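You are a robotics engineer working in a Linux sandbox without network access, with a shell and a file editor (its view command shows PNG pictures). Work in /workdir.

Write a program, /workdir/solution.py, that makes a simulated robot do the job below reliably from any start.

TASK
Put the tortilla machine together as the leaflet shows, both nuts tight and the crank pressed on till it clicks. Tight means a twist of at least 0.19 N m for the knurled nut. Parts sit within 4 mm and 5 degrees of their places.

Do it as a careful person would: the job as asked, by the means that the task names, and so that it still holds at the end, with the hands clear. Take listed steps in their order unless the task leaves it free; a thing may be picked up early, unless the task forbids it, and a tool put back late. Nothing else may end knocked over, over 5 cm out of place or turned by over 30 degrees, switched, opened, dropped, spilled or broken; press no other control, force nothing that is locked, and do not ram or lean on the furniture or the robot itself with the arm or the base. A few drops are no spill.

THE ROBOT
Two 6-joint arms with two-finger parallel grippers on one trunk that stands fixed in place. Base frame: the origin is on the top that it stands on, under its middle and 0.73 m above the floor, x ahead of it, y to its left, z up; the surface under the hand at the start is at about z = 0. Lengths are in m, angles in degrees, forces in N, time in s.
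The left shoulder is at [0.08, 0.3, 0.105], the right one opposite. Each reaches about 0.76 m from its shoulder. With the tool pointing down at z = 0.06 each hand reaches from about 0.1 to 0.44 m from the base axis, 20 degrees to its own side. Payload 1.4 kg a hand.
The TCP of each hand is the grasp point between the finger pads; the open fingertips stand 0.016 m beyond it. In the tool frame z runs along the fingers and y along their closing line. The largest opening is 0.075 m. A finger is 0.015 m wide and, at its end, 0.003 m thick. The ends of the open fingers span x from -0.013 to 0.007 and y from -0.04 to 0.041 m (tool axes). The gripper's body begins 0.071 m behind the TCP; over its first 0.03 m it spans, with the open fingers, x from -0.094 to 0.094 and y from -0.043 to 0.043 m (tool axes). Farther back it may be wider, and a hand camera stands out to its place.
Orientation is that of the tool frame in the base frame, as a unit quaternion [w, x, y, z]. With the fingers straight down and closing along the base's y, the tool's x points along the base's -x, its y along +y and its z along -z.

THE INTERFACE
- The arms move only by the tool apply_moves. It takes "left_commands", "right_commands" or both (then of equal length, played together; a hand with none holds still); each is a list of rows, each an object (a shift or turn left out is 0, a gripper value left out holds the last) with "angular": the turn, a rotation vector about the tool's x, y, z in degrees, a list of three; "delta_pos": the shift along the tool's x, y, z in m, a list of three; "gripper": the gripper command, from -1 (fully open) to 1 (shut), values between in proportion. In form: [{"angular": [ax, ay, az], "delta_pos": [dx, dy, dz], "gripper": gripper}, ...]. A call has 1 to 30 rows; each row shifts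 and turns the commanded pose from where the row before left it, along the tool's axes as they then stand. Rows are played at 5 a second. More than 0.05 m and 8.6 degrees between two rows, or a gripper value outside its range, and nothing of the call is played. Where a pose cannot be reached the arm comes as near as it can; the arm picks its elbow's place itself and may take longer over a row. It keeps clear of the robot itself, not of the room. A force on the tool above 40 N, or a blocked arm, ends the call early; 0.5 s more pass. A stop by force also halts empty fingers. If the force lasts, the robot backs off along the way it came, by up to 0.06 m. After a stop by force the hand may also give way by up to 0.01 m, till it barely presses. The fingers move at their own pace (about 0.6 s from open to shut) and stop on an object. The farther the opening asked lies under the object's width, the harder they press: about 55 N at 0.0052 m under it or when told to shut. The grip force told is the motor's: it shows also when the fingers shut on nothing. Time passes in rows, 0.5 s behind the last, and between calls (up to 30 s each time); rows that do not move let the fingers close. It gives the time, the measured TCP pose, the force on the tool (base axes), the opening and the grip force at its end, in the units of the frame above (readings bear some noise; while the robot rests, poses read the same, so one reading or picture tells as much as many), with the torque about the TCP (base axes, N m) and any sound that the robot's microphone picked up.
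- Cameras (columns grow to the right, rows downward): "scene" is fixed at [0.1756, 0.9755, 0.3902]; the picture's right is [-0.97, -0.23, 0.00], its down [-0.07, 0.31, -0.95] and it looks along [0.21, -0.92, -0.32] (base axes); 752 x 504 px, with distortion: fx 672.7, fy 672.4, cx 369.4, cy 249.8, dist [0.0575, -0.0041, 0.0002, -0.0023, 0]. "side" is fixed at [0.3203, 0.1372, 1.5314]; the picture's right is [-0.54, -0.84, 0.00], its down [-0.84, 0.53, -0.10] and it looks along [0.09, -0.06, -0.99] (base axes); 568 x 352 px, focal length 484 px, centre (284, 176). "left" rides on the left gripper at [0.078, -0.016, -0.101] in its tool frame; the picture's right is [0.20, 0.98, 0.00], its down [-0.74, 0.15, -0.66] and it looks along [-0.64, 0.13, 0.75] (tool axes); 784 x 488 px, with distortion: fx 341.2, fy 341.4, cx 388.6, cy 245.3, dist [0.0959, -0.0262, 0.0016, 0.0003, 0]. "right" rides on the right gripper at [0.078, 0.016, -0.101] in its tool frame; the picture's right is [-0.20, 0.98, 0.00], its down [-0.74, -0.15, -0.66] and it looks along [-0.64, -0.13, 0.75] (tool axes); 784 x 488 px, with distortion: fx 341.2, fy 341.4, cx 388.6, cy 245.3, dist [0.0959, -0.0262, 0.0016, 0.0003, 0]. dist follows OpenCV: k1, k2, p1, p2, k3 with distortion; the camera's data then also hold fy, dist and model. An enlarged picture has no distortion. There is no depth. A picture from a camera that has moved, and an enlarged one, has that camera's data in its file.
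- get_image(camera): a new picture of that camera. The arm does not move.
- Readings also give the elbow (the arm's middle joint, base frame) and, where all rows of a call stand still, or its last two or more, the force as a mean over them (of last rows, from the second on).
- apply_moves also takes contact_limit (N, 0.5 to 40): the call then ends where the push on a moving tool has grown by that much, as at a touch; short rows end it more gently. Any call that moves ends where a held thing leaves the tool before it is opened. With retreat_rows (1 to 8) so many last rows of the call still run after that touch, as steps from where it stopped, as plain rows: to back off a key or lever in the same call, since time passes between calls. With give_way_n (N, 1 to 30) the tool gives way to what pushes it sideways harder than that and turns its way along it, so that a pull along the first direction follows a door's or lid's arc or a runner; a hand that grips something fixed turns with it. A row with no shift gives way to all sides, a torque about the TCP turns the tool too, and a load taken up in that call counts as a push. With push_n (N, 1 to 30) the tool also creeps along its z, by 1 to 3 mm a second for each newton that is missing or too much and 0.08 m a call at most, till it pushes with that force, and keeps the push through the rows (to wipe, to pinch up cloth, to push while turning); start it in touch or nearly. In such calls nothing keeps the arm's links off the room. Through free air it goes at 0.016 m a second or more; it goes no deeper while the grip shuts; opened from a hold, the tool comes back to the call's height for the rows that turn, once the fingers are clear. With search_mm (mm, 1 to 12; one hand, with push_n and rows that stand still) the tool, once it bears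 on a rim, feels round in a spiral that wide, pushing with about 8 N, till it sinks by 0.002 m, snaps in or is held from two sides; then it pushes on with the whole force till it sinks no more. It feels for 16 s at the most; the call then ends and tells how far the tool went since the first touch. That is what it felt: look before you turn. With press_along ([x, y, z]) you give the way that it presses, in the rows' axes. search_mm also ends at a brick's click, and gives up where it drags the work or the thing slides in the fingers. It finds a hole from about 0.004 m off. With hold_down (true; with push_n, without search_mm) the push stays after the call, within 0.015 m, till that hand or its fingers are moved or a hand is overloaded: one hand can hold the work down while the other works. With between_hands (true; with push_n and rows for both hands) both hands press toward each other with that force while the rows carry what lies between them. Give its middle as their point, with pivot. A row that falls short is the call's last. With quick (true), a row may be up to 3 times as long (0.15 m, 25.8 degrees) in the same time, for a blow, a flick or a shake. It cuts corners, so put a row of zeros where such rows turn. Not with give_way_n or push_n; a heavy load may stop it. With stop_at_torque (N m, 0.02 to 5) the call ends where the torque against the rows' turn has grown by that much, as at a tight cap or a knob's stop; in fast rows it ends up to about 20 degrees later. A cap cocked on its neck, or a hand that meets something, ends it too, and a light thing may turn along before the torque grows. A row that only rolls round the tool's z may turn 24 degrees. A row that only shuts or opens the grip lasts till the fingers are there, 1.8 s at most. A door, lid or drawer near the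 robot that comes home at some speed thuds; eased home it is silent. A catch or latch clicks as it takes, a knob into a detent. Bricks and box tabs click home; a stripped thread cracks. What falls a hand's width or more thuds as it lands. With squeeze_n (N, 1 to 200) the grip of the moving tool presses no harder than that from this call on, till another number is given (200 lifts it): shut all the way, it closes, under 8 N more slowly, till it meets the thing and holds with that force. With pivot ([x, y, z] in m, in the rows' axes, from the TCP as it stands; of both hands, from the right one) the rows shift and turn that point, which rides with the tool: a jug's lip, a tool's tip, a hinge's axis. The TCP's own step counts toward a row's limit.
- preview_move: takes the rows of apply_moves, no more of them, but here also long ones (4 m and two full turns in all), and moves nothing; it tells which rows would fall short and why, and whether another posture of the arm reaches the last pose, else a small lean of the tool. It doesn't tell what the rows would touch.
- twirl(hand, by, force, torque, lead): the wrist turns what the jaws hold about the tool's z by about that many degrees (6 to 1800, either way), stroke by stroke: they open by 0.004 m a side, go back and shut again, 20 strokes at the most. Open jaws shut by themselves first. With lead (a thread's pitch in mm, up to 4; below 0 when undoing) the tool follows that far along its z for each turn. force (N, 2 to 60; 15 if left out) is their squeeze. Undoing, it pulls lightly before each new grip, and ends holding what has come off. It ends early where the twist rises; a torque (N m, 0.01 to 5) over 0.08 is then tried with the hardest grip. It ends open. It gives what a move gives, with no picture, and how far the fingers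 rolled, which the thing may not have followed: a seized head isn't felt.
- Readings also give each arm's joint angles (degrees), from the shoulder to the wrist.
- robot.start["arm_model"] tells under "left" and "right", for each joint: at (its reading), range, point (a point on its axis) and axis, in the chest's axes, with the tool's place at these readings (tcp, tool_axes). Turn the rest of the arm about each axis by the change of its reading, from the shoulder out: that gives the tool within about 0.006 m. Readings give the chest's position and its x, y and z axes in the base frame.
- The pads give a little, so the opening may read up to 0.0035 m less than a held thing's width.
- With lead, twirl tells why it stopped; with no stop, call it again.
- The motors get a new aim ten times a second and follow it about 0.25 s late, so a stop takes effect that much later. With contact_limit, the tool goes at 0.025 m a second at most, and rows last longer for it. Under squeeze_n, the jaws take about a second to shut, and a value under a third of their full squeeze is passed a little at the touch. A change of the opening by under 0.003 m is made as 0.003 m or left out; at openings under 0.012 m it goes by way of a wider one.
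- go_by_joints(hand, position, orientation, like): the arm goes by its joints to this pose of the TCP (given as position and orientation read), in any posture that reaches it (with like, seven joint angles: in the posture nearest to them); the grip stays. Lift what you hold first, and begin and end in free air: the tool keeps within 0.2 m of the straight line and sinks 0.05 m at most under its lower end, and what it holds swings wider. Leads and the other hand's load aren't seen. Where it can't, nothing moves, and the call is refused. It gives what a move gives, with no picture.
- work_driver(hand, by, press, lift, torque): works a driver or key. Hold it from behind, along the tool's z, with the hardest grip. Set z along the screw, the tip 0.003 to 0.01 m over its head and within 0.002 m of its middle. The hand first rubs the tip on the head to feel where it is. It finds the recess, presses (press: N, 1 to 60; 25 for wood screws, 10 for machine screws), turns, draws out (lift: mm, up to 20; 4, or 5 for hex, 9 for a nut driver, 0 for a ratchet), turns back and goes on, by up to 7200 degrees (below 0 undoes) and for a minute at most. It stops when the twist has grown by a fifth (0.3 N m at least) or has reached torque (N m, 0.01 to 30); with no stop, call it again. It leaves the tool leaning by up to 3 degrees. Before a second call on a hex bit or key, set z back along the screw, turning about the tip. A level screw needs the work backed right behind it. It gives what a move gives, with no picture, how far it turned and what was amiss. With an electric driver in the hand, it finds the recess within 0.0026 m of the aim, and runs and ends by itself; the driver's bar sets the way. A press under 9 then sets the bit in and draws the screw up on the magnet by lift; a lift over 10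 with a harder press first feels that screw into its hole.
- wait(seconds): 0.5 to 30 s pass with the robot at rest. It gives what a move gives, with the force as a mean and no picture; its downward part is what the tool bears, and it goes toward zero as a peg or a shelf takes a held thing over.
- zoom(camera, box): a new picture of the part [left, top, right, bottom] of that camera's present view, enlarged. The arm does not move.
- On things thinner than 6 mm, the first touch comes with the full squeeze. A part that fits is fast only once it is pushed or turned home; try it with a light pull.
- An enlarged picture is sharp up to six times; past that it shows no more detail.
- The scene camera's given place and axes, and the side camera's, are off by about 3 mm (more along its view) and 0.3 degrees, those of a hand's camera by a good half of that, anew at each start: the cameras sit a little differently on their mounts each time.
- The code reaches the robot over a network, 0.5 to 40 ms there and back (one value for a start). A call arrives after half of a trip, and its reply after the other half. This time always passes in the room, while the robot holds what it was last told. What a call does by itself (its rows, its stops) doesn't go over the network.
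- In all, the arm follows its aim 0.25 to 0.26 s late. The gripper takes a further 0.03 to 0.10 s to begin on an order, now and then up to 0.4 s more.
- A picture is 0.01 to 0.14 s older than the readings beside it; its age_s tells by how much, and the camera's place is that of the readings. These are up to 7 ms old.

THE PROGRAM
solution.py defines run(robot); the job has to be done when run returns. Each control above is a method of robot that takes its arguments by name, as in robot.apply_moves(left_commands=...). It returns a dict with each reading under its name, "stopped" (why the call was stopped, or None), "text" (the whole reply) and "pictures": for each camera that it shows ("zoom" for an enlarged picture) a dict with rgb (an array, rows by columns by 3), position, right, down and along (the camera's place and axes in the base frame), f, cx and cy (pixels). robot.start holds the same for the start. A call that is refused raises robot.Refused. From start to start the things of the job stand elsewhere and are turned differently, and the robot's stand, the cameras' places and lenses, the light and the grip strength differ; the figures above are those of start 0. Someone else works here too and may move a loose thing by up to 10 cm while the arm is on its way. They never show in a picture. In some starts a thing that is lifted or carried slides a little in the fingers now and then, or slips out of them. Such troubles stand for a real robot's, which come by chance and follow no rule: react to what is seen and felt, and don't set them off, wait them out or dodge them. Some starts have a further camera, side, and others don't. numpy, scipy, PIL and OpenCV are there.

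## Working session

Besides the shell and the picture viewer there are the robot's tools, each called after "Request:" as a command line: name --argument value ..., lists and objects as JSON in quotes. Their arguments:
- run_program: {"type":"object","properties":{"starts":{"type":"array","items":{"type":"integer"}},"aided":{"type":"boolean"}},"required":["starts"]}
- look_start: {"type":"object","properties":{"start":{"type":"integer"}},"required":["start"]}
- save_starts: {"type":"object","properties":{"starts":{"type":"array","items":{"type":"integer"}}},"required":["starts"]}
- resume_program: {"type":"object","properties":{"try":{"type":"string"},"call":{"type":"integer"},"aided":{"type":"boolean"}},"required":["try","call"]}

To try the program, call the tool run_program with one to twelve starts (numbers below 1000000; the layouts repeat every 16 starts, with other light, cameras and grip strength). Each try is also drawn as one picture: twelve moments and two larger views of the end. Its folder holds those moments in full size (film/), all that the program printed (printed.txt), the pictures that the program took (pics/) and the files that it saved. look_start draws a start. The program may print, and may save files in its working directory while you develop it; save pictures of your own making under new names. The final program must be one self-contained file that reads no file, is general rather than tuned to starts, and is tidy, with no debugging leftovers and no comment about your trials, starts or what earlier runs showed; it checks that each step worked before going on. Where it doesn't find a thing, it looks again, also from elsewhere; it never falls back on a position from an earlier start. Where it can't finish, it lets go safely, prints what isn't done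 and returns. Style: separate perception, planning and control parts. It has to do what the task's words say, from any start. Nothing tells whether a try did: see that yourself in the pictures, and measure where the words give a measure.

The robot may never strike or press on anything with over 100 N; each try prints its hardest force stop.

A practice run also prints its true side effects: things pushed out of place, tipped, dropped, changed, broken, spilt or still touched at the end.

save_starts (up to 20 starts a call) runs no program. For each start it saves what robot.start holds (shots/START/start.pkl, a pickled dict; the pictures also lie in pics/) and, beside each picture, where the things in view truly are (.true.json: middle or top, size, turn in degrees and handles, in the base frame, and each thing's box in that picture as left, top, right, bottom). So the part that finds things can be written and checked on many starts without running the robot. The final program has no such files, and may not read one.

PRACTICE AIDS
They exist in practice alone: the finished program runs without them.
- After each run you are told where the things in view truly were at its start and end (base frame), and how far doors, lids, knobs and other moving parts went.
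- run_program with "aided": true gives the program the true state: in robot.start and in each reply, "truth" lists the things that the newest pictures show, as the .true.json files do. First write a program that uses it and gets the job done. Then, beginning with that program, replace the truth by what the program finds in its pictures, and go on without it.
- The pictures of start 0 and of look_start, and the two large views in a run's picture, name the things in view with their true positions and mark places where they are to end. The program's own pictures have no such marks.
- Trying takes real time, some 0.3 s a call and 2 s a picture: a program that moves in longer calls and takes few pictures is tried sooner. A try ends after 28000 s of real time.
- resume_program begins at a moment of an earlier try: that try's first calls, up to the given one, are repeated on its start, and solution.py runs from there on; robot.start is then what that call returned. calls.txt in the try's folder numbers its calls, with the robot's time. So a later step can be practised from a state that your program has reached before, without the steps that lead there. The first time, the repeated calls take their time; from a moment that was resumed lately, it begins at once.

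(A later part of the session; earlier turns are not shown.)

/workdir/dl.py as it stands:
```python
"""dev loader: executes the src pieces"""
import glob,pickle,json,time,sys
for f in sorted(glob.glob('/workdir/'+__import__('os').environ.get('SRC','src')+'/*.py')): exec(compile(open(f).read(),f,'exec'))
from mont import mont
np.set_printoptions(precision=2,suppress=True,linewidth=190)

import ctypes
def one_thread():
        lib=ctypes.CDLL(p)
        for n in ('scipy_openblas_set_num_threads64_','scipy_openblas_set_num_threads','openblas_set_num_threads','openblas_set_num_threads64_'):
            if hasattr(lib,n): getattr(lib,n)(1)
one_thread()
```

View /workdir/runs/038_start807/film.png

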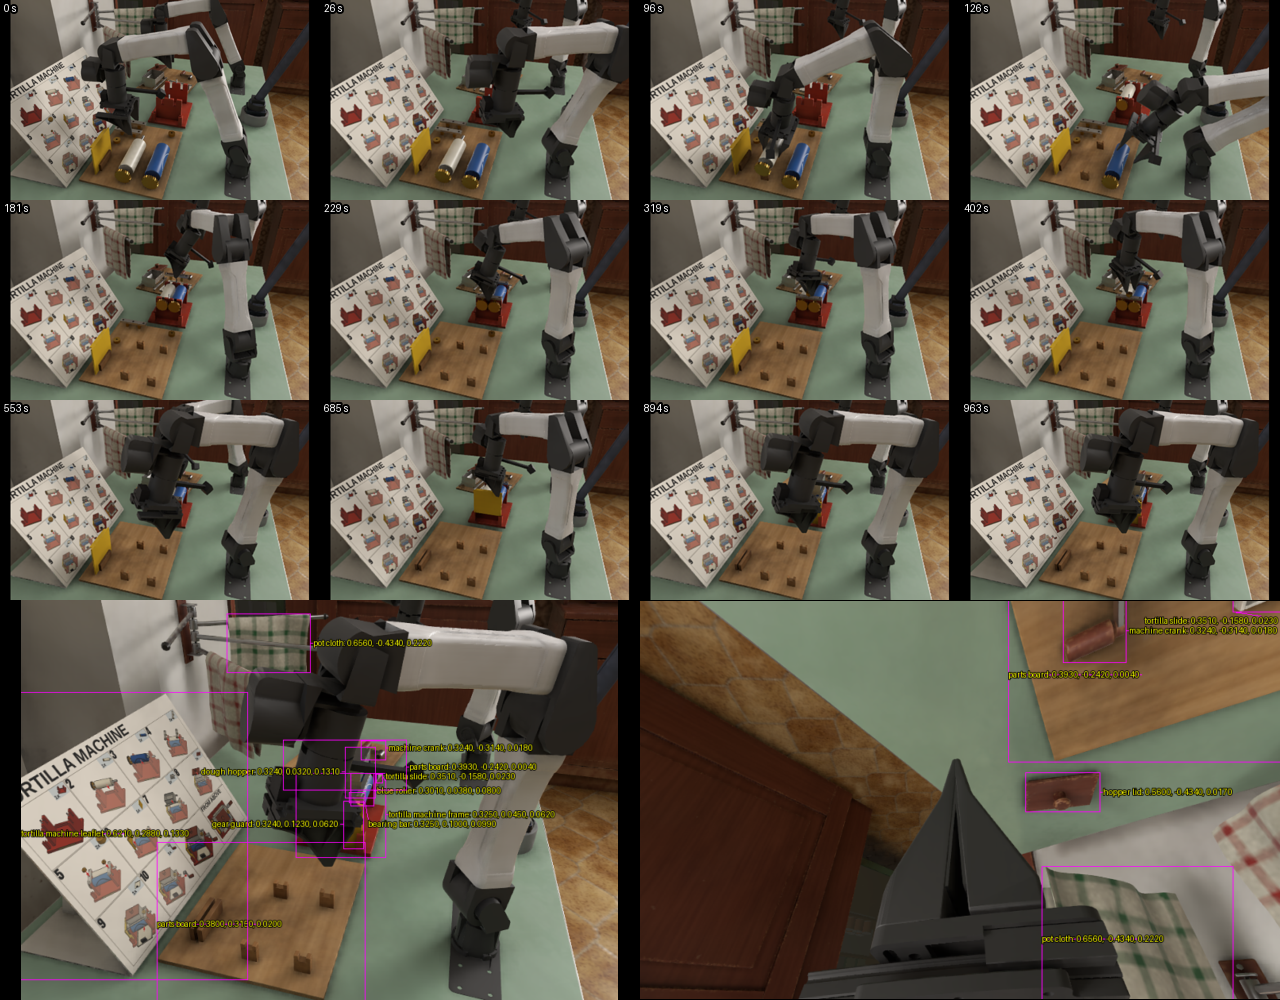

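```bash
cd /workdir && cat src/g_plan.py | sed -n 1,420p
```

```text
# =============================================================================
# Planning: clearance and paths
# =============================================================================

JOINT_LEVERS = np.array([5.5, 5.5, 5.5, 4.5, 4.0, 4.0]) * MM
AMPLE = 12 * MM
CAMERA = np.array([78, 0, -101]) * MM
LOOKOUTS = np.array([np.r_[yaw, reach, swing, roll] for yaw, reach, swing, roll in itertools.product(
    range(-20, 61, 10), ((-19, 110, 85), (-8, 92, 83), (8, 81, 84), (-2, 95, 68)),
    (75, 90, 105), range(-60, 61, 30))], float)


def stride(a, b):
    """About how far the hand travels between two sets of joint angles."""
    return np.linalg.norm((a - b) * JOINT_LEVERS, axis=-1)


def skin(shape, edge_count, spot_count):
    return np.vstack([points[::max(1, len(points) // count)]
                      for points, count in ((shape.points, edge_count), (shape.spots, spot_count))])


def grown(solids, margin):
    """A shape that surrounds the solids by a margin (mm)."""
    steps = margin * np.vstack([np.eye(3), -np.eye(3)])
    return Shape([Solid((solid.corners[:, None] / MM + steps).reshape(-1, 3)) for solid in solids], spacing=0.1)


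FINGERS = skin(Shape(gripper_shape(0.02).solids[1:4]), 130, 50) + [0, 0.01, 0]
CARRIAGE = skin(Shape([box((-94, 10), (-23, 0), (-71, -49))]), 36, 1)
HAND_BODY = Shape([box((-94, 10), (-43, 43), (-78, -49)), box((-95, -15), (-29, 29), (-166, -78)),
                   box((72, 98), (-31, 31), (-124, -95)), box((-15, 72), (-14, 14), (-135, -108))])
PALM = skin(HAND_BODY, 260, 160)
WRIST_BODY = Shape([box((-30, 74), (-35, 35), (-35, 38)), turned(2, [(-30, 30), (96, 30)], centre=(74, 0))])
WRIST_PARTS = skin(WRIST_BODY, 70, 110)
FOREARM_BODY = Shape([box((0, 245), (-32, 32), (28, 92))], spacing=0.1)
FOREARM_END = skin(Shape([box((150, 245), (-32, 32), (28, 92))]), 30, 20)

TRUNK = Shape([turned(2, [(0, 60), (50, 60), (108, 44)], sides=12),
               tapered([((-22, 22), (-22, 22), 108), ((-190, -146), (-22, 22), 450)])], spacing=0.1)
ARM_FOOT = Shape([turned(2, [(0, 62), (160, 62)], sides=12)], spacing=0.1)
RACK_ROOM = [grown([solid], 10) for solid in RACK.shape.solids if solid.corners[:, 0].min() < -0.25]


@functools.lru_cache(maxsize=None)
def finger_room(millimetres):
    return grown(gripper_at(millimetres).solids, 2)


def hand_points(opening):
    """Points on the gripper in the tool's axes, and the extra room that each is given."""
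    jaw = np.vstack([FINGERS, CARRIAGE]) - [0, opening / 2, 0]
    margins = np.r_[np.zeros(len(FINGERS)), np.full(len(CARRIAGE), 3 * MM)]
    return np.vstack([jaw, jaw * [1, -1, 1], PALM]), np.r_[margins, margins, np.full(len(PALM), 3 * MM)]


def overreach(points):
    """How far points stand out toward the back of the table, where the leaflet leans."""
    return np.max(points[:, 0] - 0.51 - 0.3 * points[:, 2])


class Space:
    """Tells how much room a hand, and what it holds, has among the known things."""

    def __init__(self, world, hand, load=None, without=(), alone=False):
        self.tool = world.tools[hand]
        self.load = np.zeros((0, 3)) if load is None else carry(load.place, skin(load.kind.shape, 300, 100))
        things = [(thing.kind.shape, thing.pose) for thing in world.things
                  if thing is not load and thing not in without]
        things += [(TRUNK, np.eye(4))] + [(ARM_FOOT, shift(*arm_base(name)[:2])) for name in HANDS]
        things += [(shape, world.rack) for shape in RACK_ROOM if world.rack is not None]
        self.things = [(shape, inverse(place), carry(place, shape.centre)) for shape, place in things]
        self.other = world.tools[other_hand(hand)]
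        if not alone:
            self.add_other_arm(self.other.q, self.other.opening)

    def add_other_arm(self, q, opening):
        frames = arm_frames(self.other.hand, self.other.true_joints(q))
        _, elbow, bend, _, _ = pose(self.other.offset) @ np.array(frames)
        parts = [(FOREARM_BODY, elbow), (WRIST_BODY, bend), (HAND_BODY, self.other.pose_at(q)),
                 (finger_room(round(opening / MM)), self.other.pose_at(q))]
        self.things += [(shape, inverse(place), carry(place, shape.centre)) for shape, place in parts]

    def points(self, q, opening):
        frames = arm_frames(self.tool.hand, self.tool.true_joints(q))
        points, margins = hand_points(opening)
        points = np.vstack([carry(frames[-1] @ self.tool.place, np.vstack([points, self.load])),
                            carry(frames[2], WRIST_PARTS), carry(frames[1], FOREARM_END)]) + self.tool.offset
        return points, np.r_[margins, np.zeros(len(self.load)), np.full(len(WRIST_PARTS) + len(FOREARM_END), 3 * MM)]

    def room(self, q, opening, enough=-1.0):
        """The least clearance, up to AMPLE; the search ends once it is under enough."""
        points, margins = self.points(q, opening)
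        least = min(AMPLE, np.min(points[:, 2] - margins))
        low, high = points.min(axis=0), points.max(axis=0)
        for shape, back, middle in self.things:
            if least < enough:
                break
            if np.linalg.norm(middle - np.clip(middle, low, high)) < shape.radius + AMPLE:
                local = carry(back, points)
                near = np.all(np.abs(local - shape.centre) < shape.half_size + least + 5 * MM, axis=1)
                if near.any():
                    least = min(least, np.min(-shape.depth(local[near]) - margins[near]))
        return least

    def overreach(self, q):
        return overreach(self.points(q, 0.04)[0])

    def roomy(self, q):
        """Whether the hand, with its fingers shut, is well clear of everything."""
        return self.overreach(q) < 0 and self.room(q, 0.0, AMPLE) >= AMPLE

    def waypoints(self, start, goal):
        """Postures above the ends, and then at random ever wider about the way."""
        ends = self.tool.pose_at(start), self.tool.pose_at(goal)
        yield from self.tool.joints_at(np.array([shift(z=rise) @ end for rise in (0.04, 0.09) for end in ends]))
        for size in np.linspace(0.4, 2.5, 500):
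            share = np.clip(DICE.uniform(-0.3, 1.3), 0, 1)
            yield start + share * (goal - start) + size * DICE.normal((0, -9, -3, -3, 0, 0), (9, 10, 12, 12, 7, 14))

    def path(self, start, goal, opening):
        """Joint angles to pass through from start to goal: two trees grow from the ends until they meet."""
        ends = [(q, self.room(q, opening) - MM) for q in (start, goal)]
        farthest = max(self.overreach(start), self.overreach(goal), 0) + 12 * MM

        def free(q):
            need = min(AMPLE - MM, *(room + 0.2 * stride(q, end) for end, room in ends))
            return self.room(q, opening, need) >= need and self.overreach(q) < farthest

        def steps(a, b):
            return np.linspace(a, b, 2 + int(stride(a, b) / (7 * MM)))[1:]

        def grow(tree, target):
            route = min(tree, key=lambda route: stride(route[-1], target))
            way = steps(route[-1], target)
            reached = len(list(itertools.takewhile(free, way)))
            if reached == len(way) or reached > 2:
                tree.append(route + [target if reached == len(way) else way[reached * 3 // 4]])
            return reached == len(way)

        def shortened(route):
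            points = [q for a, b in zip(route, route[1:]) for q in np.linspace(a, b, 3, False)] + route[-1:]
            kept = [0]
            while kept[-1] < len(points) - 1:
                kept.append(next((k for k in range(len(points) - 1, kept[-1] + 1, -1)
                                  if all(map(free, DICE.permutation(steps(points[kept[-1]], points[k]))))),
                                 kept[-1] + 1))
            return [points[k] for k in kept]

        trees = [[start]], [[goal]]
        if all(map(free, DICE.permutation(steps(start, goal)))):
            return [goal]
        for count, target in enumerate(self.waypoints(start, goal)):
            near, far = trees[count % 2], trees[1 - count % 2]
            size = len(near)
            if slack(target) > 3:
                grow(near, target)
            if len(near) > size and grow(far, near[-1][-1]):
                return shortened(shortened(trees[1][-1] + trees[0][-1][-2::-1])[::-1])[1:]
        raise Trouble(f"no free way for the {self.tool.hand} hand")


def blindness(world, hand, q, point):
    """How poorly a point is seen from those joint angles."""
    ray = carry(inverse(world.tools[hand].pose_at(q) @ world.cameras[hand].place), point)
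    return np.linalg.norm(ray) + 0.4 * np.linalg.norm(unit(ray) - unit([0, -0.3, 1]))


def viewpoints(world, point):
    """Hands and joint angles from which a point on the table is seen, the best first and all well apart."""
    eyes = []
    for hand, q in sorted(itertools.product(HANDS, LOOKOUTS),
                          key=lambda view: blindness(world, *view, point * [1, 1, 0]) + DICE.uniform(0, 0.03)):
        eye = carry(world.tools[hand].pose_at(q), CAMERA)
        if all(np.linalg.norm(eye - other) > 0.08 for other in eyes) and Space(world, hand, alone=True).roomy(q):
            eyes.append(eye)
            yield hand, q


def visibility(world, hand, q, thing):
    """How much of a thing's edges a hand's camera would see from those joint angles, and how large."""
    tools = {name: tool.pose_at(q if name == hand else tool.q) for name, tool in world.tools.items()}
    camera = tools[hand] @ world.cameras[hand].place
    points = carry(thing.pose, skin(thing.kind.shape, 80, 1))
    rays = carry(inverse(camera), points)
    shown = np.all(np.abs(rays[:, :2]) < rays[:, 2:] * [0.95, 0.6], axis=1)
    covers = [(gripper_at(0 if name == hand else 30), place) for name, place in tools.items()]
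    for shape, place in covers + [(other.kind.shape, other.pose) for other in world.things if other is not thing]:
        back = inverse(place)
        shown[shown] = ~shape.hides(carry(back, camera[:3, 3]), carry(back, points[shown]))
    return np.sum(1 / np.linalg.norm(rays[shown], axis=1))


def choose_lookout(world, hand, thing):
    """Joint angles from which an idle hand sees a thing well and keeps to its side of the other arm, or None."""
    side, busy, space = side_of(hand), world.tools[other_hand(hand)], Space(world, hand)
    border = np.max(side * Space(world, busy.hand, world.load(busy.hand)).points(busy.q, busy.opening)[0][:, 1])
    scores = [visibility(world, hand, q, thing) for q in LOOKOUTS]
    for score, q in sorted(zip(scores, LOOKOUTS), key=first, reverse=True):
        if score > 0 and np.min(side * space.points(q, 0.0)[0][:, 1]) > border + 25 * MM and space.roomy(q):
            return q
    return None


# =============================================================================
# Planning: grips
# =============================================================================

class Grip:
    """The tool's pose in a part's axes, and the part's width there."""

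    def __init__(self, place, width, cost):
        self.place, self.width, self.cost = place, width, cost


def pinches(point, across, width, depth, cost=0.0):
    """Grips from all sides on a point (mm), closing along a direction, the tips that far past the point."""
    across = unit(across)
    aside = unit(np.cross(across, EY if abs(across[1]) < 0.9 else EX))
    for sign, angle in itertools.product(SIDES, range(0, 360, 10)):
        axes = np.c_[aside, sign * across, np.cross(aside, sign * across)]
        yield Grip(pose(np.array(point) * MM, axes) @ turn(y=angle) @ at(2, 0, depth - 15.5), width * MM, cost)


def round_pinches(point, axis, width, depth, cost=0.0):
    for angle in range(0, 180, 12):
        yield from pinches(point, turn(*angle * np.eye(3)[axis])[:3, 0], width, depth, cost)


def past_the_end(grips, x):
    """Grips near one end of a plate; dearer are those whose camera does not look past that end and down along it."""
    for grip in grips:
        camera = carry(grip.place, CAMERA) / MM
        grip.cost += 0 if camera[0] * np.sign(x) > 95 and camera[2] > 150 else 6
        yield grip


def clear_of_part(kind, grip, opening, room):
    points, margins = hand_points(opening)
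    points = carry(grip.place, points)
    near = np.all(np.abs(points - kind.shape.centre) < kind.shape.half_size + 4 * MM, axis=1)
    return np.min(-kind.shape.depth(points[near]) - margins[near], initial=1) > room


def usable(kind, sets):
    grips = itertools.chain(*sets.get("roller" if kind in (WHITE, BLUE) else kind.name, list)())
    return [grip for grip in grips if clear_of_part(kind, grip, grip.width + 4 * MM, 0.8 * MM)]


@functools.lru_cache(maxsize=None)
def grips_of(kind):
    """The grips in which a part can be built in."""
    return usable(kind, {
        "roller": lambda: [round_pinches((0, 5, 0), 1, 46, 11), round_pinches((0, 5, 0), 1, 46, 6, 0.6)],
        "bearing bar": lambda: [pinches((x, 0, 22.8), EY, 18, depth, abs(x) / 20 + (8 - depth) / 5)
                                for x in (0, -14, 14, -36, 36) for depth in (8, 5)],
        "nut": lambda: [round_pinches((0, 0, 10), 2, 24.8, 5)],
        "gear guard": lambda: [past_the_end(pinches((x, -4, 96.8), EY, 12, depth, (11 - depth) / 8), x)
                               for x in (-36, 36) for depth in (11, 7)],
        "hopper": lambda: [pinches((0, side * 49.55, 44), EY, 3, 9, 0.3) for side in SIDES]
        + [pinches((side * 35.4, y, 44), EX, 3, 9, abs(y) / 30) for side in SIDES for y in (0, -18, 18)],
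        "lid": lambda: [round_pinches((0, 0, 29.5), 2, 25.4, 8)],
        "slide": lambda: [pinches((-59, 0, 21), EY, 38.4, 7), pinches((-59, 0, 22), EX, 5.8, 9)],
        "crank": lambda: [pinches((x, -22.8, 0), EY, 4.8, 5.5, (x - 21.5) / 5) for x in (21.5, 24)],
    })


@functools.lru_cache(maxsize=None)
def lifting_grips_of(kind):
    """The grips in which a part that has fallen over, or lies hemmed in, can at least be lifted."""
    return grips_of(kind) + usable(kind, {
        "roller": lambda: [pinches(carry(turn(y=angle), (0, 81.75, 16)), EY, 7.5, 7) for angle in range(0, 360, 30)],
        "bearing bar": lambda: [pinches((side * 23.5, 0, 8), across, width, 4)
                                for side in SIDES for across, width in ((EX, 9.9), (EY, 11.3))]
        + [pinches((side * 41, 0, 22.8), EZ, 7.8, 5) for side in SIDES],
        "nut": lambda: [round_pinches((0, 0, 10), 2, 24.8, 2.5)],
        "gear guard": lambda: [pinches((x, -6, 96.85), EZ, 3.5, depth, (3 - depth) / 2)
                               for x in (-25, 0, 25) for depth in (3, 1.5, 0)]
        + [pinches((x, 0, z), EY, 4, 7) for x in (-47, 0, 47) for z in (6, 45, 85)],
        "hopper": lambda: [pinches((side * 40, y, 9.5), EX, 10, 1, abs(y) / 30) for side in SIDES for y in (-56, 56)],
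        "lid": lambda: [pinches((0, 0, 4), EX, 66, 3)]
        + [pinches(point, EZ, 12, 9) for side in SIDES for point in ((side * 28, 0, 6), (0, side * 42, 6))],
        "crank": lambda: [round_pinches((52.2, -52, 0), 1, 20, 4)],
    })


def pokes(kind, point, direction):
    """Poses of the shut fingers, in a part's axes, whose tips push on a point (mm)."""
    aside = unit(np.cross(direction, EZ if abs(direction[2]) < 0.9 else EX))
    straight = pose(rotation=np.c_[aside, np.cross(direction, aside), direction])
    tips, grips = hand_points(0.0)[0], []
    for slant, bearing, roll in itertools.product((20, 35, 47, 58, 68), range(0, 360, 20), range(0, 360, 30)):
        place = straight @ turn(z=bearing) @ turn(y=slant) @ turn(z=roll - bearing)
        points = carry(place, tips)
        foremost = points[(points @ direction > np.max(points[tips[:, 2] > 0] @ direction) - MM) & (tips[:, 2] > 0)]
        grip = Grip(pose(np.array(point) * MM - foremost.mean(axis=0)) @ place, 0.0, (slant / 45) ** 2)
        if clear_of_part(kind, grip, 0.0, -1.2 * MM):
            grips.append(grip)
    return grips


class Seat:
    """Where a part goes in the machine's axes, and how it gets there.

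    It comes in against way_out, halts for a look at each of the stops, and is let go within the early range.
    It may be off by the play, is lined up to within the aim, and counts as in when it stops no more than short.
    The variants are the poses that count as the same, each with its cost. The seat lies where
    the parts in the bearing seats have come to lie; a part is driven on from it to its home.
    """

    def __init__(self, name, kind, place, stops, way_out=EZ, early=(0, 0), variants=None, home=(0, 0, 0), bearers=(),
                 play=2.0, aim=1.0, short=None, nudge=(0, 0, 0), snaps=False):
        self.name, self.kind, self.place, self.bearers, self.snaps = name, kind, place, bearers, snaps
        self.play, self.aim, self.short, self.nudge = play * MM, aim * MM, (short or play) * MM, np.array(nudge) * MM
        self.stops, self.way_out, self.early = np.array(stops) * MM, np.array(way_out, float), np.array(early) * MM
        self.variants = variants or [(same, 0.0) for same in kind.same]
        self.home, self.part, self.done, self.tries = at(*home) @ place, None, False, 0

    def lie(self):
        """The pose of the part that is in this seat; of those that look the same, the one most like its home."""
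        return nearest_twin(self.kind, self.part.place, self.home)

    def offset(self):
        """The level shift and turn by which the bearing parts together lie off their homes."""
        if not self.bearers or not all(seat.part for seat in self.bearers):
            return np.eye(4)
        return level_fit(np.vstack([carry(seat.home, seat.kind.shape.corners) for seat in self.bearers]),
                         np.vstack([carry(seat.lie(), seat.kind.shape.corners) for seat in self.bearers]))

    def pose(self, frame, variant, height=0.0):
        return frame.pose @ self.offset() @ pose(self.way_out * height) @ self.place @ variant

    def only(self, place, like, way_out):
        """A seat at that place, for the part that is already here, turned the way it is."""
        return Seat(self.name, self.kind, place, (10,), way_out, variants=[(inverse(place) @ like, 0.0)],
                    bearers=self.bearers)


def leaned(tool, poses, pivots, most):
    """The poses, tipped outward about a point, or each about its own, by as little as brings them into reach."""
    pivots, out = np.broadcast_to(pivots, (len(poses), 3)), poses.copy()
    axis = unit(np.cross(pivots.mean(axis=0) - arm_base(tool.hand), EZ))
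    for angle in np.linspace(most, 0, 5):
        tipped = turn(*angle * axis) @ poses
        tipped[:, :3, 3] += pivots - carry(turn(*angle * axis), pivots)
        good = slack(tool.joints_at(tipped)) > 3
        out[good] = tipped[good]
    return out


def posture_costs(tool, poses):
    """Joint angles for tool poses, and a cost for nearness to the joints' limits and for leaning."""
    q = tool.joints_at(poses)
    margin = slack(q)
    lean = np.degrees(np.arccos(np.clip(-poses[..., 2, 2], -1, 1)))
    camera_height = (poses @ [0.097, 0, -0.095, 1])[..., 2]
    cost = (lean / 45) ** 2 + 2 * ramp(margin, 14, 2) ** 2 + 2 * ramp(q[..., 2], 45, 15) ** 2
    return q, np.where((margin > 2) & (camera_height > 12 * MM) & (lean < 85), cost, np.inf)


def flatness(poses):
    """A cost for tool poses from which the camera looks straight down, and so shows heights and tilts poorly."""
    return 1.5 * ramp(np.degrees(np.arccos(np.clip(poses[..., 2, :3] @ unit(CAMERA), -1, 1))), 28, 10)


def crowding(room, least=0.7 * MM):
    return np.inf if room < least else 3 * ramp(room, 7 * MM, 0) ** 2 + 3 * ramp(room, 2.5 * MM, 0)


class Grasp:
    """A hand and a grip with which a part can be taken and brought to a seat."""

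    NEAR, BACK, LIFT, SPARE = 16 * MM, 45 * MM, 28 * MM, 14 * MM

    def __init__(self, hand, grip, variant, release, cost, meeting=None):
        self.hand, self.grip, self.variant, self.release, self.cost = hand, grip, variant, release, cost
        self.meeting, self.failures = meeting, 0

    @property
    def opening(self):
        return self.grip.width and self.grip.width + self.SPARE

    def held_at(self, opening):
        """Whether fingers that are told to shut, and stand that far apart, still hold the part."""
        return opening > max(self.grip.width - 5 * MM, 0.3 * self.grip.width)

    def poses(self, tool, thing):
        return taking_poses(tool, thing.pose, self.grip.place[None], thing.held)[0]

    def in_part_axes(self, cov):
        """A covariance given about the tool's axes, in those of the part held."""
        return adjoint(self.grip.place) @ cov @ adjoint(self.grip.place).T


def taking_poses(tool, part, places, in_the_air):
    """For each grip, the tool's poses on the part, near it, back from it for a look, and with the part lifted."""
    points, origin, lift = (part @ places)[:, :3, 3], part[:3, 3], 0.0 if in_the_air else Grasp.LIFT
    tools = leaned(tool, part @ places, points, 6)
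    return np.stack([tools, leaned(tool, tools @ shift(z=-Grasp.NEAR), origin, 4),
                     leaned(tool, tools @ shift(z=-Grasp.BACK), points, 16),
                     leaned(tool, shift(z=lift) @ tools, origin + lift * EZ, 8)], axis=1)


def taking_postures(tool, thing, grips, shunned):
    """For each grip, the joint angles of its taking poses, and a cost that does not yet count the room."""
    places = np.array([grip.place for grip in grips])
    poses = taking_poses(tool, thing.pose, places, thing.held)
    joints, costs = posture_costs(tool, poses)
    askew = np.degrees(np.linalg.norm((poses[:, 0] - thing.pose @ places)[:, :3, 1], axis=1))
    own = [grip.cost + 3 * ((tool.hand, grip) in shunned) for grip in grips]
    return joints, own + 0.8 * askew + np.maximum(costs[:, 0], 0.5 * costs.max(axis=1))


def seating_postures(tool, frame, seat, grips, costs):
    """The grips (by number) and variants in which a hand reaches a seat, each with its cost added to the one given."""
    places, some = np.array([grip.place for grip in grips]), np.flatnonzero(np.isfinite(costs))
    for variant, extra in seat.variants:
        goals = np.array([seat.pose(frame, variant, height) for height in (0, seat.stops[0])]) @ places[some, None]
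```

```bash
cd /workdir && cat devrun.py | sed -n 1,140p; ls runs/038_start807 runs/038_start807/st | head -60
```

```text
"""dev harness: logging, overlays, checkpoints"""
import os,io,traceback
from devtools import *
import dl
KINDS={('K',n):k for n,k in vars(dl).items() if isinstance(k,Kind)}
class Pk(pickle.Pickler):
    def persistent_id(s,o):
        if isinstance(o,Kind): return [n for n,k in KINDS.items() if k is o][0] if o in KINDS.values() else ('S',o.name)
        if isinstance(o,Proxy): return ('R','')
class Un(pickle.Unpickler):
    def persistent_load(s,p):
        p=tuple(p)
        return s.robot if p[0]=='R' else KINDS[p] if p[0]=='K' else [k for k in STORED.values() if k.name==p[1]][0]
class Proxy:
    def __init__(s,r): s.r=r; s.n=0; s.start=r.start; s.Refused=r.Refused; s.t=0; s.truth=None
    def __getattr__(s,name):
        f=getattr(s.r,name)
        def g(**k):
            s.n+=1; rep=f(**k); s.t=rep.get('t',s.t)
            if name=='apply_moves':
                with open('moves.pkl','ab') as fh: pickle.dump((s.n,k,{a:b for a,b in rep.items() if a not in('pictures','truth')},[t.kind.name for t in CUR['job'].world.things if isinstance(t.parent,Tool)]),fh)
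            if rep.get('truth') and name in('get_image',): s.truth=rep['truth']
            if any(w in rep.get('text','').lower() for w in('click','sound','thud','crack','hear')): log('SOUND',[l for l in rep['text'].split('\n') if any(w in l.lower() for w in('click','sound','thud','crack','hear'))])
            if s.t>CUR.get('limit',3000): raise SystemError('time limit')
            if rep.get('stopped'): log('STOP',name,rep['stopped'])
            for key in rep:
                if key not in SEEN and not key.startswith(('left_','right_','left j','right j')): log('KEY',key,rep[key])
            return rep
        return g
CUR={}; SEEN={'head pan, tilt','stops so far','taken','t','pictures','text','stopped','truth','chest position','chest axes'}
def log(*a):
    r=CUR.get('r'); line='[%d %.0fs] '%(r.n,r.t) if r else ''
    with open('log.txt','a') as f: print(line+' '.join(map(str,a)),file=f)
def mm(T): t=to_twist(T); return '(%.1f %.1f %.1f|%.1f %.1f %.1f)'%(*t[:3]*1e3,*np.degrees(t[3:]))
def sig(C): d=np.sqrt(np.diag(C)); return 's(%.1f %.1f %.1f|%.1f %.1f %.1f)'%(*d[:3]*1e3,*np.degrees(d[3:]))
def wrap(cls,name,before=None,after=None):
    f=getattr(cls,name)
    def g(s,*a,**k):
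        if before: before(s,*a,**k)
        out=f(s,*a,**k)
        if after: after(s,out,*a,**k)
        return out
    setattr(cls,name,g)
def after_track_all(s,out,hand,view,sought=None,slack=None):
    if 'r' not in CUR: return
    r=CUR['r']
    if r.n!=CUR.get('lastpic'):
        CUR['lastpic']=r.n; os.makedirs('ov',exist_ok=True); cv2.imwrite('ov/%04d.jpg'%r.n,world_overlay(s.world,hand,view),[1,88])
    if sought is not None:
        w=s.world; fr=w.all(FRAME)[0]
        log(' look',hand[0],sought.kind.name,'merit %.2f'%out.merit,'' if out.taken else 'NOT TAKEN','moved',mm(inverse(CUR['before'])@w.between(fr,sought)[0]),'at',mm(w.between(fr,sought)[0]),sig(w.doubt(fr,sought)),CUR.get('fm',''))
def before_track_all(s,hand,view,sought=None,slack=None):
    CUR['fm']=-1
    if sought is not None: CUR['before']=s.world.between(s.world.all(FRAME)[0],sought)[0]
def after_track(s,out,hand,view,thing,slack=None,loose=None):
    CUR['last']=out
def after_anchor(s,out,*a): CUR['fm']='-' if out is None else '%s %.2f/%.0f'%(out.kind.name[:4],CUR['last'].merit,CUR['last'].length)
wrap(Sight,'anchor',None,after_anchor)
wrap(Sight,'track_all',before_track_all,after_track_all); wrap(Sight,'track',None,after_track)
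wrap(Hands,'set_fingers',None,lambda s,out,hand,o,**k:log(' fingers',hand[0],'%.1f -> %.1f'%(o*1e3,out*1e3),'F',s.reply[hand+'_gripper_force']))
def force(s,hand): return np.round(s.hands.reply.get(hand+'_contact_force'),0)
wrap(Worker,'lower',None,lambda s,out,thing,seat,grasp,a,b:log(' lower %.1f->%.1f: %.1f'%(a*1e3,b*1e3,out*1e3),force(s,grasp.hand)))
wrap(Worker,'wiggle',None,lambda s,out,thing,seat,grasp,h:log(' wiggle',out))
def after_approach(s,g,thing,seat,grips=None,choose=None):
    if g is None: log('approach: no grasp'); return
    log('approach',seat.name,g.hand,'c%.1f rel%.1f w%.1f'%(g.cost,g.release*1e3,g.grip.width*1e3),mm(g.grip.place),'' if g.meeting is None else 'MEETING '+mm(g.meeting))
wrap(Worker,'approach',None,after_approach)
wrap(Job,'attempt',None,lambda s,out,seat:(log('DONE' if seat.done else 'FAILED',seat.name,mm(seat.part.place) if seat.part else ''),save(s,seat.name)))
wrap(Worker,'sweep',lambda s,*a:log('sweep',[k.name for k in s.sight.missing()]),lambda s,out,*a:log('swept; missing',[k.name for k in s.sight.missing()]))
wrap(Worker,'search',lambda s,near,*a:log('search',np.round(near*1e3),[k.name for k in s.sight.missing()]),lambda s,out,near,*a:log('searched; missing',[k.name for k in s.sight.missing()]))
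wrap(Worker,'press',None,lambda s,out,thing,seat,grasp:log(' pressed',mm(s.world.between(s.frame,thing)[0])))
wrap(Job,'screw_down',None,lambda s,out,seat,bar,**k:log('screwed',[mm(b.lie()) for b in s.seats[2:4]]))
_mf=dl.misfit
def _misfit(*a):
    out=_mf(*a); log(' misfit %.2f'%(out*1e3)); return out
dl.misfit=_misfit
wrap(Worker,'look_again',lambda s,t:log('look again',t.kind.name))
wrap(Job,'slacken',None,lambda s,out,seat:log('slackened'))
wrap(Job,'inspect',None,lambda s,out:[log(' final',seat.name,seat.done,mm(inverse(seat.home)@seat.lie())) for seat in s.seats])
def after_survey(job,out):
    s=int(os.getcwd().split('start')[-1].split('_')[0])%16
    fy=[t for t in truth_list(s) if 'frame' in t['name']][0]['centre'][1]; log('survey',compare(job.world,truth_list(s)),'rack',None if job.world.rack is None else ((job.world.rack[:2,3]-[0.819,fy-0.365])*1e3).round()); save(job,'survey')
wrap(Worker,'survey',None,after_survey)
wrap(Job,'straighten',lambda s,seat,aside:log('straighten from',mm(seat.lie()),'to %.1f'%(aside*1e3)),lambda s,out,seat,aside:log('straightened',mm(seat.lie())))
wrap(Worker,'nudge',lambda s,t,seat,g:log(' nudge from',mm(s.world.between(s.frame,t)[0])),lambda s,out,t,seat,g:log(' nudged to',mm(s.world.between(s.frame,t)[0]),force(s,g.hand)))
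wrap(Strokes,'pull_tight',None,lambda s,out:log('pull_tight',out))
wrap(Worker,'post_lookout',None,lambda s,out,hand,thing:log(' lookout',out,np.round(s.world.tools[hand].q)))
def after_send(s,out,hand,rows,**k):
    if 'stop_at_torque' in k and not k.get('quick'): log(' pull',len(rows),out,s.reply[hand+'_wrist_torque'],'q6 %.1f'%s.world.tools[hand].q[5],'%.1f'%(s.reply[hand+'_opening']*1e3))
    if k.get('quick'): log(' stroke',len(rows),s.reply[hand+'_contact_force'],s.reply[hand+'_wrist_torque'],'%.1f'%(s.reply[hand+'_opening']*1e3),'lag',mm(inverse(forward(hand,s.wish[hand]))@forward(hand,s.world.tools[hand].q)))
wrap(Hands,'send',None,after_send)
import builtins
dl.print=lambda *a:(log('PRINT',*a),builtins.print(*a))
def save(job,tag):
    r=CUR['r']; os.makedirs('st',exist_ok=True); rep=job.hands.reply; job.hands.reply={k:v for k,v in rep.items() if k!='pictures'}
    with open('st/%d.pkl'%r.n,'wb') as f: Pk(f).dump(job)
    import resource; log('== checkpoint',tag,'cpu %.0f'%time.process_time(),'mem %.0f'%(resource.getrusage(0).ru_maxrss/1e3))
def load(path,robot):
    with open(path,'rb') as f: u=Un(f); u.robot=robot; job=u.load()
    vars(job.sight).setdefault('mirages',[]); vars(job.sight).setdefault('last_seen',{}); return job
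def begin(robot,resume=None):
    r=Proxy(robot); CUR['r']=r
    if resume:
        job=load('/workdir/runs/%s/st/%d.pkl'%resume,r); r.n=resume[1]
        fresh=leaflet()
        for a in fresh:
            b=min((b for b in job.seats if b.kind is a.kind),key=lambda b:gap(a.home,b.home)[0]); a.part=b.part; a.done=b.done; a.tries=getattr(b,'tries',0)
        job.seats=fresh; job.unseen=getattr(job,'unseen',None)
    else: job=Job(r)
    CUR['job']=job; return job
def guarded(f):
    def run(robot):
        try: f(robot)
        except Exception: log(traceback.format_exc())
    return run
def true(*names):
    log('   TRUE',[(t['name'].split()[-1],np.round(np.array(t['centre'])*1e3).astype(int).tolist(),t.get('yaw'),t.get('tilt')) for t in CUR['r'].truth or [] if any(n in t['name'] for n in names)])
runs/038_start807:
calls.txt
film
film.png
log.txt
moves.pkl
ov
pics
printed.txt
solution.py
st

runs/038_start807/st:
124.pkl
153.pkl
248.pkl
345.pkl
376.pkl
38.pkl
399.pkl
401.pkl
413.pkl
425.pkl
437.pkl
449.pkl
461.pkl
473.pkl
485.pkl
67.pkl
95.pkl
```

```bash
cd /workdir && sed -n 420,610p src/g_plan.py; grep -n "RACK" -A6 src/b_models.py | head -40; sed -n 298,385p src/i_job.py
```

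```text
        goals = np.array([seat.pose(frame, variant, height) for height in (0, seat.stops[0])]) @ places[some, None]
        totals = costs[some] + extra + posture_costs(tool, goals)[1].max(axis=1) + flatness(goals[:, 0])
        yield from ((total, tool.hand, k, variant) for total, k in zip(totals, some) if np.isfinite(total))


def taking_cost(space, grip, joints):
    cost = 0.0
    for q, opening in [(q, grip.width and grip.width + Grasp.SPARE) for q in joints] + [(joints[0], grip.width)]:
        cost = max(cost, crowding(space.room(q, opening, 0)))
        if cost == np.inf:
            return cost
    return cost + ramp(max(space.overreach(q) for q in joints[[0, 3]]), 0, 0.1) * 6


def leaving_cost(space, seat, grip, tool):
    """The cost of letting go at the seat, and how far short of it that has to be."""
    best, hover = (np.inf, 0.0), space.tool.joints_at(pose(seat.way_out * seat.stops[0]) @ tool)
    if space.room(hover, grip.width, 3 * MM) < 3 * MM:
        return best
    for release in np.arange(seat.early[0], seat.early[1] + 0.1 * MM, 1.5 * MM):
        there = pose(seat.way_out * release) @ tool
        poses = np.array([there, pose(seat.way_out * 8 * MM) @ there,
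                          there @ shift(z=-10 * MM), there @ shift(z=-25 * MM)])
        cost = 0.0
        for q in space.tool.joints_at(poses):
            cost = max(cost, crowding(space.room(q, grip.width + 4 * MM, 0)) if slack(q) > 0 else np.inf)
            if cost == np.inf:
                break
        best = min(best, (cost + (release - seat.early[0]) / (4 * MM), release))
        if cost < 0.4:
            break
    return best


def choose_grasp(world, thing, seat, grips=None, shunned=()):
    """The cheapest way to take a thing where it lies and bring it to a seat, or None."""
    grips, frame = grips or grips_of(thing.kind), world.all(FRAME)[0]
    options, spaces, taking = [], {}, {}
    for hand, tool in world.tools.items():
        if thing.parent is not tool:
            spaces[hand] = Space(world, hand, without=[thing], alone=not thing.held)
            taking[hand], costs = taking_postures(tool, thing, grips, shunned)
            options += seating_postures(tool, frame, seat, grips, costs)
    best, taken, tests = Grasp(None, None, None, 0.0, np.inf), {}, 0
    for total, hand, k, variant in sorted(options, key=first):
        if total > best.cost or tests > (500 if best.hand else 2500):
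            break
        if (hand, k) not in taken:
            taken[hand, k] = taking_cost(spaces[hand], grips[k], taking[hand][k])
            tests += 1
        total += taken[hand, k]
        if total < best.cost:
            extra, release = leaving_cost(Space(world, hand, without=[thing], alone=True), seat, grips[k],
                                          seat.pose(frame, variant) @ grips[k].place)
            tests += 1
            if total + extra < best.cost:
                best = Grasp(hand, grips[k], variant, release, total + extra)
    return best if best.hand else None


def passable(options, more_cost, count=40):
    """A mixed handful of the cheaper options, as pairs of cost and grip number, that a further cost leaves possible."""
    options = sorted(options, key=lambda option: option[0] + DICE.uniform(0, 3))[:300]
    totals = ((cost + more_cost(*rest), rest[0]) for cost, _, *rest in options)
    return list(itertools.islice((total for total in totals if np.isfinite(total[0])), count))


def holding_costs(tool, meetings, grip):
    """The cost of each of a part's poses in the air for a hand that comes from its own side to hold it there."""
    poses = (meetings @ grip.place)[:, None] @ np.array([np.eye(4), shift(z=-Grasp.BACK)])
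    return np.where(side_of(tool.hand) * poses[:, 0, 1, 2] < -0.2, posture_costs(tool, poses)[1].max(axis=1), np.inf)


def meeting_cost(world, thing, meeting, grips):
    """How crowded it is when both hands, each in its grip, hold a thing at that pose or draw back from it."""
    cost = 0.0
    for hand, tool in world.tools.items():
        space, other = Space(world, hand, without=[thing], alone=True), grips[other_hand(hand)]
        space.add_other_arm(space.other.joints_at(meeting @ other.place), other.width)
        poses = taking_poses(tool, meeting, grips[hand].place[None], True)[0]
        cost += taking_cost(space, grips[hand], tool.joints_at(poses))
    return cost


def choose_relay(world, thing, seat, grips, shunned):
    """A grasp that lifts a thing, with a pose in the air from which the other hand can bring it to a seat, or None."""
    frame, finals, options = world.all(FRAME)[0], grips_of(thing.kind), []
    meetings = np.array([pose(DICE.uniform((0.22, -0.08, 0.22), (0.34, 0.08, 0.28)), axes)
                         @ pose(-thing.kind.shape.centre)
                         for axes in Rotation.from_quat(DICE.normal(size=(1200, 4))).as_matrix()])
    for hand in HANDS:
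        giver, taker = world.tools[hand], world.tools[other_hand(hand)]
        here, there = (Space(world, tool.hand, without=[thing], alone=True) for tool in (giver, taker))
        joints, costs = taking_postures(giver, thing, grips, shunned)
        lifts = passable([(costs[k], hand, k) for k in np.flatnonzero(np.isfinite(costs))],
                         lambda k: taking_cost(here, grips[k], joints[k]))
        puts = lifts and passable(
            seating_postures(taker, frame, seat, finals, np.array([grip.cost for grip in finals])),
            lambda k, way: leaving_cost(there, seat, finals[k], seat.pose(frame, way) @ finals[k].place)[0])
        gives = [(cost + holding_costs(giver, meetings, grips[k]), grips[k]) for cost, k in lifts]
        takes = [(cost + holding_costs(taker, meetings, finals[k]), finals[k]) for cost, k in puts]
        options += [(np.min(give + take), hand, meetings[np.argmin(give + take)], {hand: lift, taker.hand: final})
                    for (give, lift), (take, final) in itertools.product(gives, takes)]
    best = Grasp(None, None, None, 0.0, np.inf)
    for total, hand, meeting, pair in sorted(options, key=first)[:900]:
        if total < best.cost:
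            total += meeting_cost(world, thing, meeting, pair)
        if total < best.cost:
            best = Grasp(hand, pair[hand], np.eye(4), 0.0, total, meeting)
    return best if best.hand else None


def choose_put(world, thing, seat, grasp):
    """The cheapest way to leave a thing that is already held at a seat, or None."""
    frame, tool, hold = world.all(FRAME)[0], world.tools[grasp.hand], inverse(thing.place)
    space, options = Space(world, grasp.hand, without=[thing], alone=True), []
    for variant, extra in seat.variants:
        goals = np.array([seat.pose(frame, variant, height) for height in (0, seat.stops[0])]) @ hold
        cost = extra + posture_costs(tool, goals)[1].max()
        if np.isfinite(cost):
            extra, release = leaving_cost(space, seat, grasp.grip, goals[0])
            options.append(Grasp(grasp.hand, grasp.grip, variant, release, cost + extra))
    return min((option for option in options if np.isfinite(option.cost)), key=lambda option: option.cost, default=None)


def widest_arc(space, nut, grip):
    """The turns of a nut's pose (degrees, clockwise) over the widest arc that a hand can follow in that grip."""
    angles = np.arange(180, -180, -6)
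    joints = space.tool.joints_at(np.array([nut @ turn(z=angle) @ grip.place for angle in angles]))
    good = np.array([slack(q) > 5 and space.room(q, grip.width + 6 * MM, 0) > 0.5 * MM for q in joints])
    groups = itertools.groupby(range(2 * len(angles)), lambda k: good[k % len(angles)])
    runs = [list(run) for fine, run in groups if fine]
    return 180 - 6 * np.array(max(runs, key=len, default=[])[:29])


def choose_stroke(world, nut):
    """The hand, the grip and the arc for turning a nut that stands on its stud."""
    options = []
    for hand, lean in itertools.product(HANDS, (14, 22, 30)):
        grip = Grip(at(z=12.3) @ turn(y=180 - lean) @ at(2.8, 0, -10.5), 24.8 * MM, lean / 3)
        arc = widest_arc(Space(world, hand, without=[nut], alone=True), upright(nut.pose, nut.pose[2, 3]), grip)
        options.append((grip.cost - 6 * len(arc), hand, grip, arc))
    return min(options, key=first)[1:]


def lay_by(world, thing, stand=None, rest=0):
    """A seat where a part can be set down: its empty stand, or the bare table, best as it will lie in the machine."""
    frame, kind, spots = world.all(FRAME)[0], thing.kind, []
    if stand is not None and stand.parent is None:
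        return Seat(stand.kind.name, kind, inverse(frame.pose) @ stand.pose, (42, 29), early=(4.5, 6), play=4)
    others = [(other.kind.shape, inverse(other.pose)) for other in world.things if other is not thing]
    for x, y in itertools.product(np.arange(0.15, 0.47, 0.03), np.arange(-0.2, 0.21, 0.05)):
        for yaw in range(-180, 180, 30):
            place = shift(x, y) @ turn(z=yaw) @ kind.rests[rest]
            points = carry(place, skin(kind.shape, 40, 20)) * [1, 1, 0] + [0, 0, 4 * MM]
            if all(shape.depth(carry(back, points)).max() < -18 * MM for shape, back in others):
                askew = min(gap(turn(z=yaw), same)[1] for same in kind.same) if kind is not NUT else 0
                spots.append((inverse(frame.pose) @ place, askew / 20 + 8 * abs(x - 0.18)))
    return Seat("free spot", kind, np.eye(4), (30, 16), early=(0, 12),
                variants=sorted(spots, key=lambda spot: spot[1])[:90], play=16, aim=10)


def spins(axis, angles, cost):
    return [(turn(*angle * np.eye(3)[axis]), cost(angle)) for angle in angles]


def leaflet():
    """The seats in the leaflet's order.

    Nuts, slide and crank are first set down short of their homes. Both bars are nudged the same way
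    against their studs, which spaces their holes like the hopper's pins.
    """
    rolled = spins(1, range(-180, 180, 15), lambda angle: min(abs(angle) / 6, 5))
    turned_nut = spins(2, range(0, 360, 15), lambda angle: 0.0)
    swung = spins(1, range(-30, 211, 15), lambda angle: abs(angle - 90) / 90)
    white = Seat("white roller", WHITE, at(SLOT_X, 0, AXLE_Z), (58, 31), variants=rolled)
    blue = Seat("blue roller", BLUE, at(-SLOT_X, 0, AXLE_Z), (58, 31), early=(0, 7.5), variants=rolled)
    bars = [Seat("bearing bar", BAR, at(0, side * WALL_Y, WALL_TOP - 18.9), (34, 22.5), early=(0, 4.5),
                 nudge=-3.6 * EY) for side in SIDES]
    nuts = [Seat("nut", NUT, at(0, side * WALL_Y, BAR_TOP + 6.4), (17, 7), variants=turned_nut, home=-6.4 * EZ,
                 short=0.9) for side in SIDES[::-1]]
    guard = Seat("gear guard", GUARD, at(0, 95, 11.8), (52, 41.5), early=(12, 18), play=3)
    hopper = Seat("hopper", HOPPER, at(0, 0, BAR_TOP - 7.5), (26, 11), bearers=bars)
    lid = Seat("lid", LID, at(0, 0, BAR_TOP + 37.4), (21, 10), bearers=[hopper])
    slide = Seat("slide", SLIDE, at(-50, 0, 11.8), (80, 68), way_out=(-1, 0, 0.12), early=(0, 12),
                 home=46.2 * EX, play=3.5)
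    crank = Seat("crank", CRANK, at(SLOT_X, -88, AXLE_Z), (30, 17), way_out=-EY, variants=swung, home=2 * EY,
                 bearers=[white], play=3.5, aim=0.6, snaps=True)
    return [white, blue, *bars, *nuts, guard, hopper, lid, slide, crank]
156:RACK = Kind("towel rack", rack_shape())
157-CRADLE = Kind("cradle", cradle_shape())
158-HOLDER = Kind("holder", holder_shape())
159-WHITE = Kind("white roller", roller_shape("white", -99.5), axis=1, weight=3.0)
160-BLUE = Kind("blue roller", roller_shape("blue", -77.5), axis=1, weight=3.0)
161-BAR = Kind("bearing bar", bar_shape(), HALF_TURN, [turn(x=80), turn(x=180)], weight=0.6)
162-NUT = Kind("nut", nut_shape(), lies=[turn(x=25), turn(x=50), turn(x=85), turn(x=180)], axis=2, weight=0.4)
        self.hands.relax(grasp.hand)

    def let_go(self, hand, thing, grip):
        """Opens the fingers as far as there is room, and draws the hand back."""
        tool, space = self.world.tools[hand], Space(self.world, hand, without=[thing])
        openings = [grip.width + spare * MM for spare in (11, 8, 6)]
        opening = next((wide for wide in openings if space.room(tool.q, wide) > 1.5 * MM), grip.width + 4 * MM)
        self.hands.bear(hand)
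        self.hands.play(hand, [self.hands.wish[hand]] * 4, opening, pressing=True)
        self.world.loosen(tool, Tool.REST)
        self.withdraw(hand)

    def withdraw(self, hand):
        tool = self.world.tools[hand]
        back = np.array([tool.pose @ shift(z=-step * MM) for step in (6, 12, 18, 25, 32)])
        self.hands.play(hand, tool.joints_at(leaned(tool, back, tool.pose[:3, 3], 12)))

    def bring(self, thing, seat):
        """Takes a thing and leaves it in a seat; tells whether there was a way to do so."""
        grasp = self.approach(thing, seat)
        if grasp is not None:
            self.take(thing, grasp)
            self.leave(thing, seat, grasp)
        return grasp is not None

    def hand_over(self, thing, seat):
        """Lifts a thing that lies awkwardly for the other hand to take and bring; tells whether there was a way."""
        grasp = self.approach(thing, seat, lifting_grips_of(thing.kind), choose_relay)
        if grasp is None:
            return False
        self.take(thing, grasp)
        self.move(grasp.hand, self.world.tools[grasp.hand].joints_at(grasp.meeting @ inverse(thing.place)))
        self.check_hold(thing, grasp)
        return self.bring(thing, seat)

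    def leave(self, thing, seat, grasp):
        """Leaves the thing held in a seat, where it drops the last bit or, on a shaft, swings down."""
        self.go(grasp.hand, self.world.tools[grasp.hand].joints_at(self.goal(thing, seat, grasp, seat.stops[0])))
        self.check_hold(thing, grasp)
        self.hands.settle(grasp.hand, self.goal(thing, seat, grasp, seat.stops[0]), 1.5 * MM, 1)
        try:
            self.insert(thing, seat, grasp)
            if seat.snaps:
                self.press(thing, seat, grasp)
            if seat.nudge.any():
                self.nudge(thing, seat, grasp)
        except Trouble:
            self.hands.glide(grasp.hand, self.goal(thing, seat, grasp, seat.stops[0]), 4 * MM)
            raise
        self.world.attach(thing, self.frame)
        self.world.loosen(thing, spread(1, 1, 1, 1.5, 1.5, 1.5))
        self.let_go(grasp.hand, thing, grasp.grip)
        if seat.snaps:
            thing.place = pose(thing.place[:3, 3]) @ turn(y=90)
            self.look(grasp.hand, thing, spread(1, 2, 1, 1, 15, 1))
        else:
            thing.place = shift(z=(seat.place @ grasp.variant - thing.place)[2, 3]) @ thing.place
            self.confirm(grasp.hand, thing, spread(2, 2, 3, 3, 3, 3))


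class Strokes:
    """Turns a nut on its stud, down (sense 1) or up (-1), along the widest arc that a hand has room for."""

    PITCH, SNUG, TIGHT = 1.0 * MM, 0.27, 0.32

    def __init__(self, hands, nut, sense):
        self.hand, self.grip, arc = choose_stroke(hands.world, nut)
        if len(arc) < 6:
            raise Trouble("there is no room to turn the nut")
        self.hands, self.nut, self.sense, self.arc = hands, nut, sense, arc[::2 * sense]
        self.tool, self.opening = hands.world.tools[self.hand], self.grip.width + 7 * MM

    def poses(self, angles, rise=0.0):
        middle = upright(self.nut.pose, self.nut.pose[2, 3] + rise)
        return np.array([middle @ turn(z=angle) @ self.grip.place for angle in angles])

    def above(self, share=0.0):
        """Joint angles from which the hand goes down onto the nut, that share of the way along the arc."""
        start = self.poses([self.arc[int(share * (len(self.arc) - 1))]])
        return self.tool.joints_at(leaned(self.tool, start @ shift(z=-22 * MM), start[0, :3, 3], 12)[0])

    def play(self, opening, poses, **options):
        rows = self.hands.rows(self.hand, self.tool.joints_at(poses), quick=True)
        return self.hands.send(self.hand, [self.hands.finger_row(opening), *rows, {}], quick=True, **options)

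    def reached(self):
        """The number of the arc's angle that the hand has got to."""
        return np.argmin([gap(self.tool.pose, there)[1] for there in self.poses(self.arc)])
```

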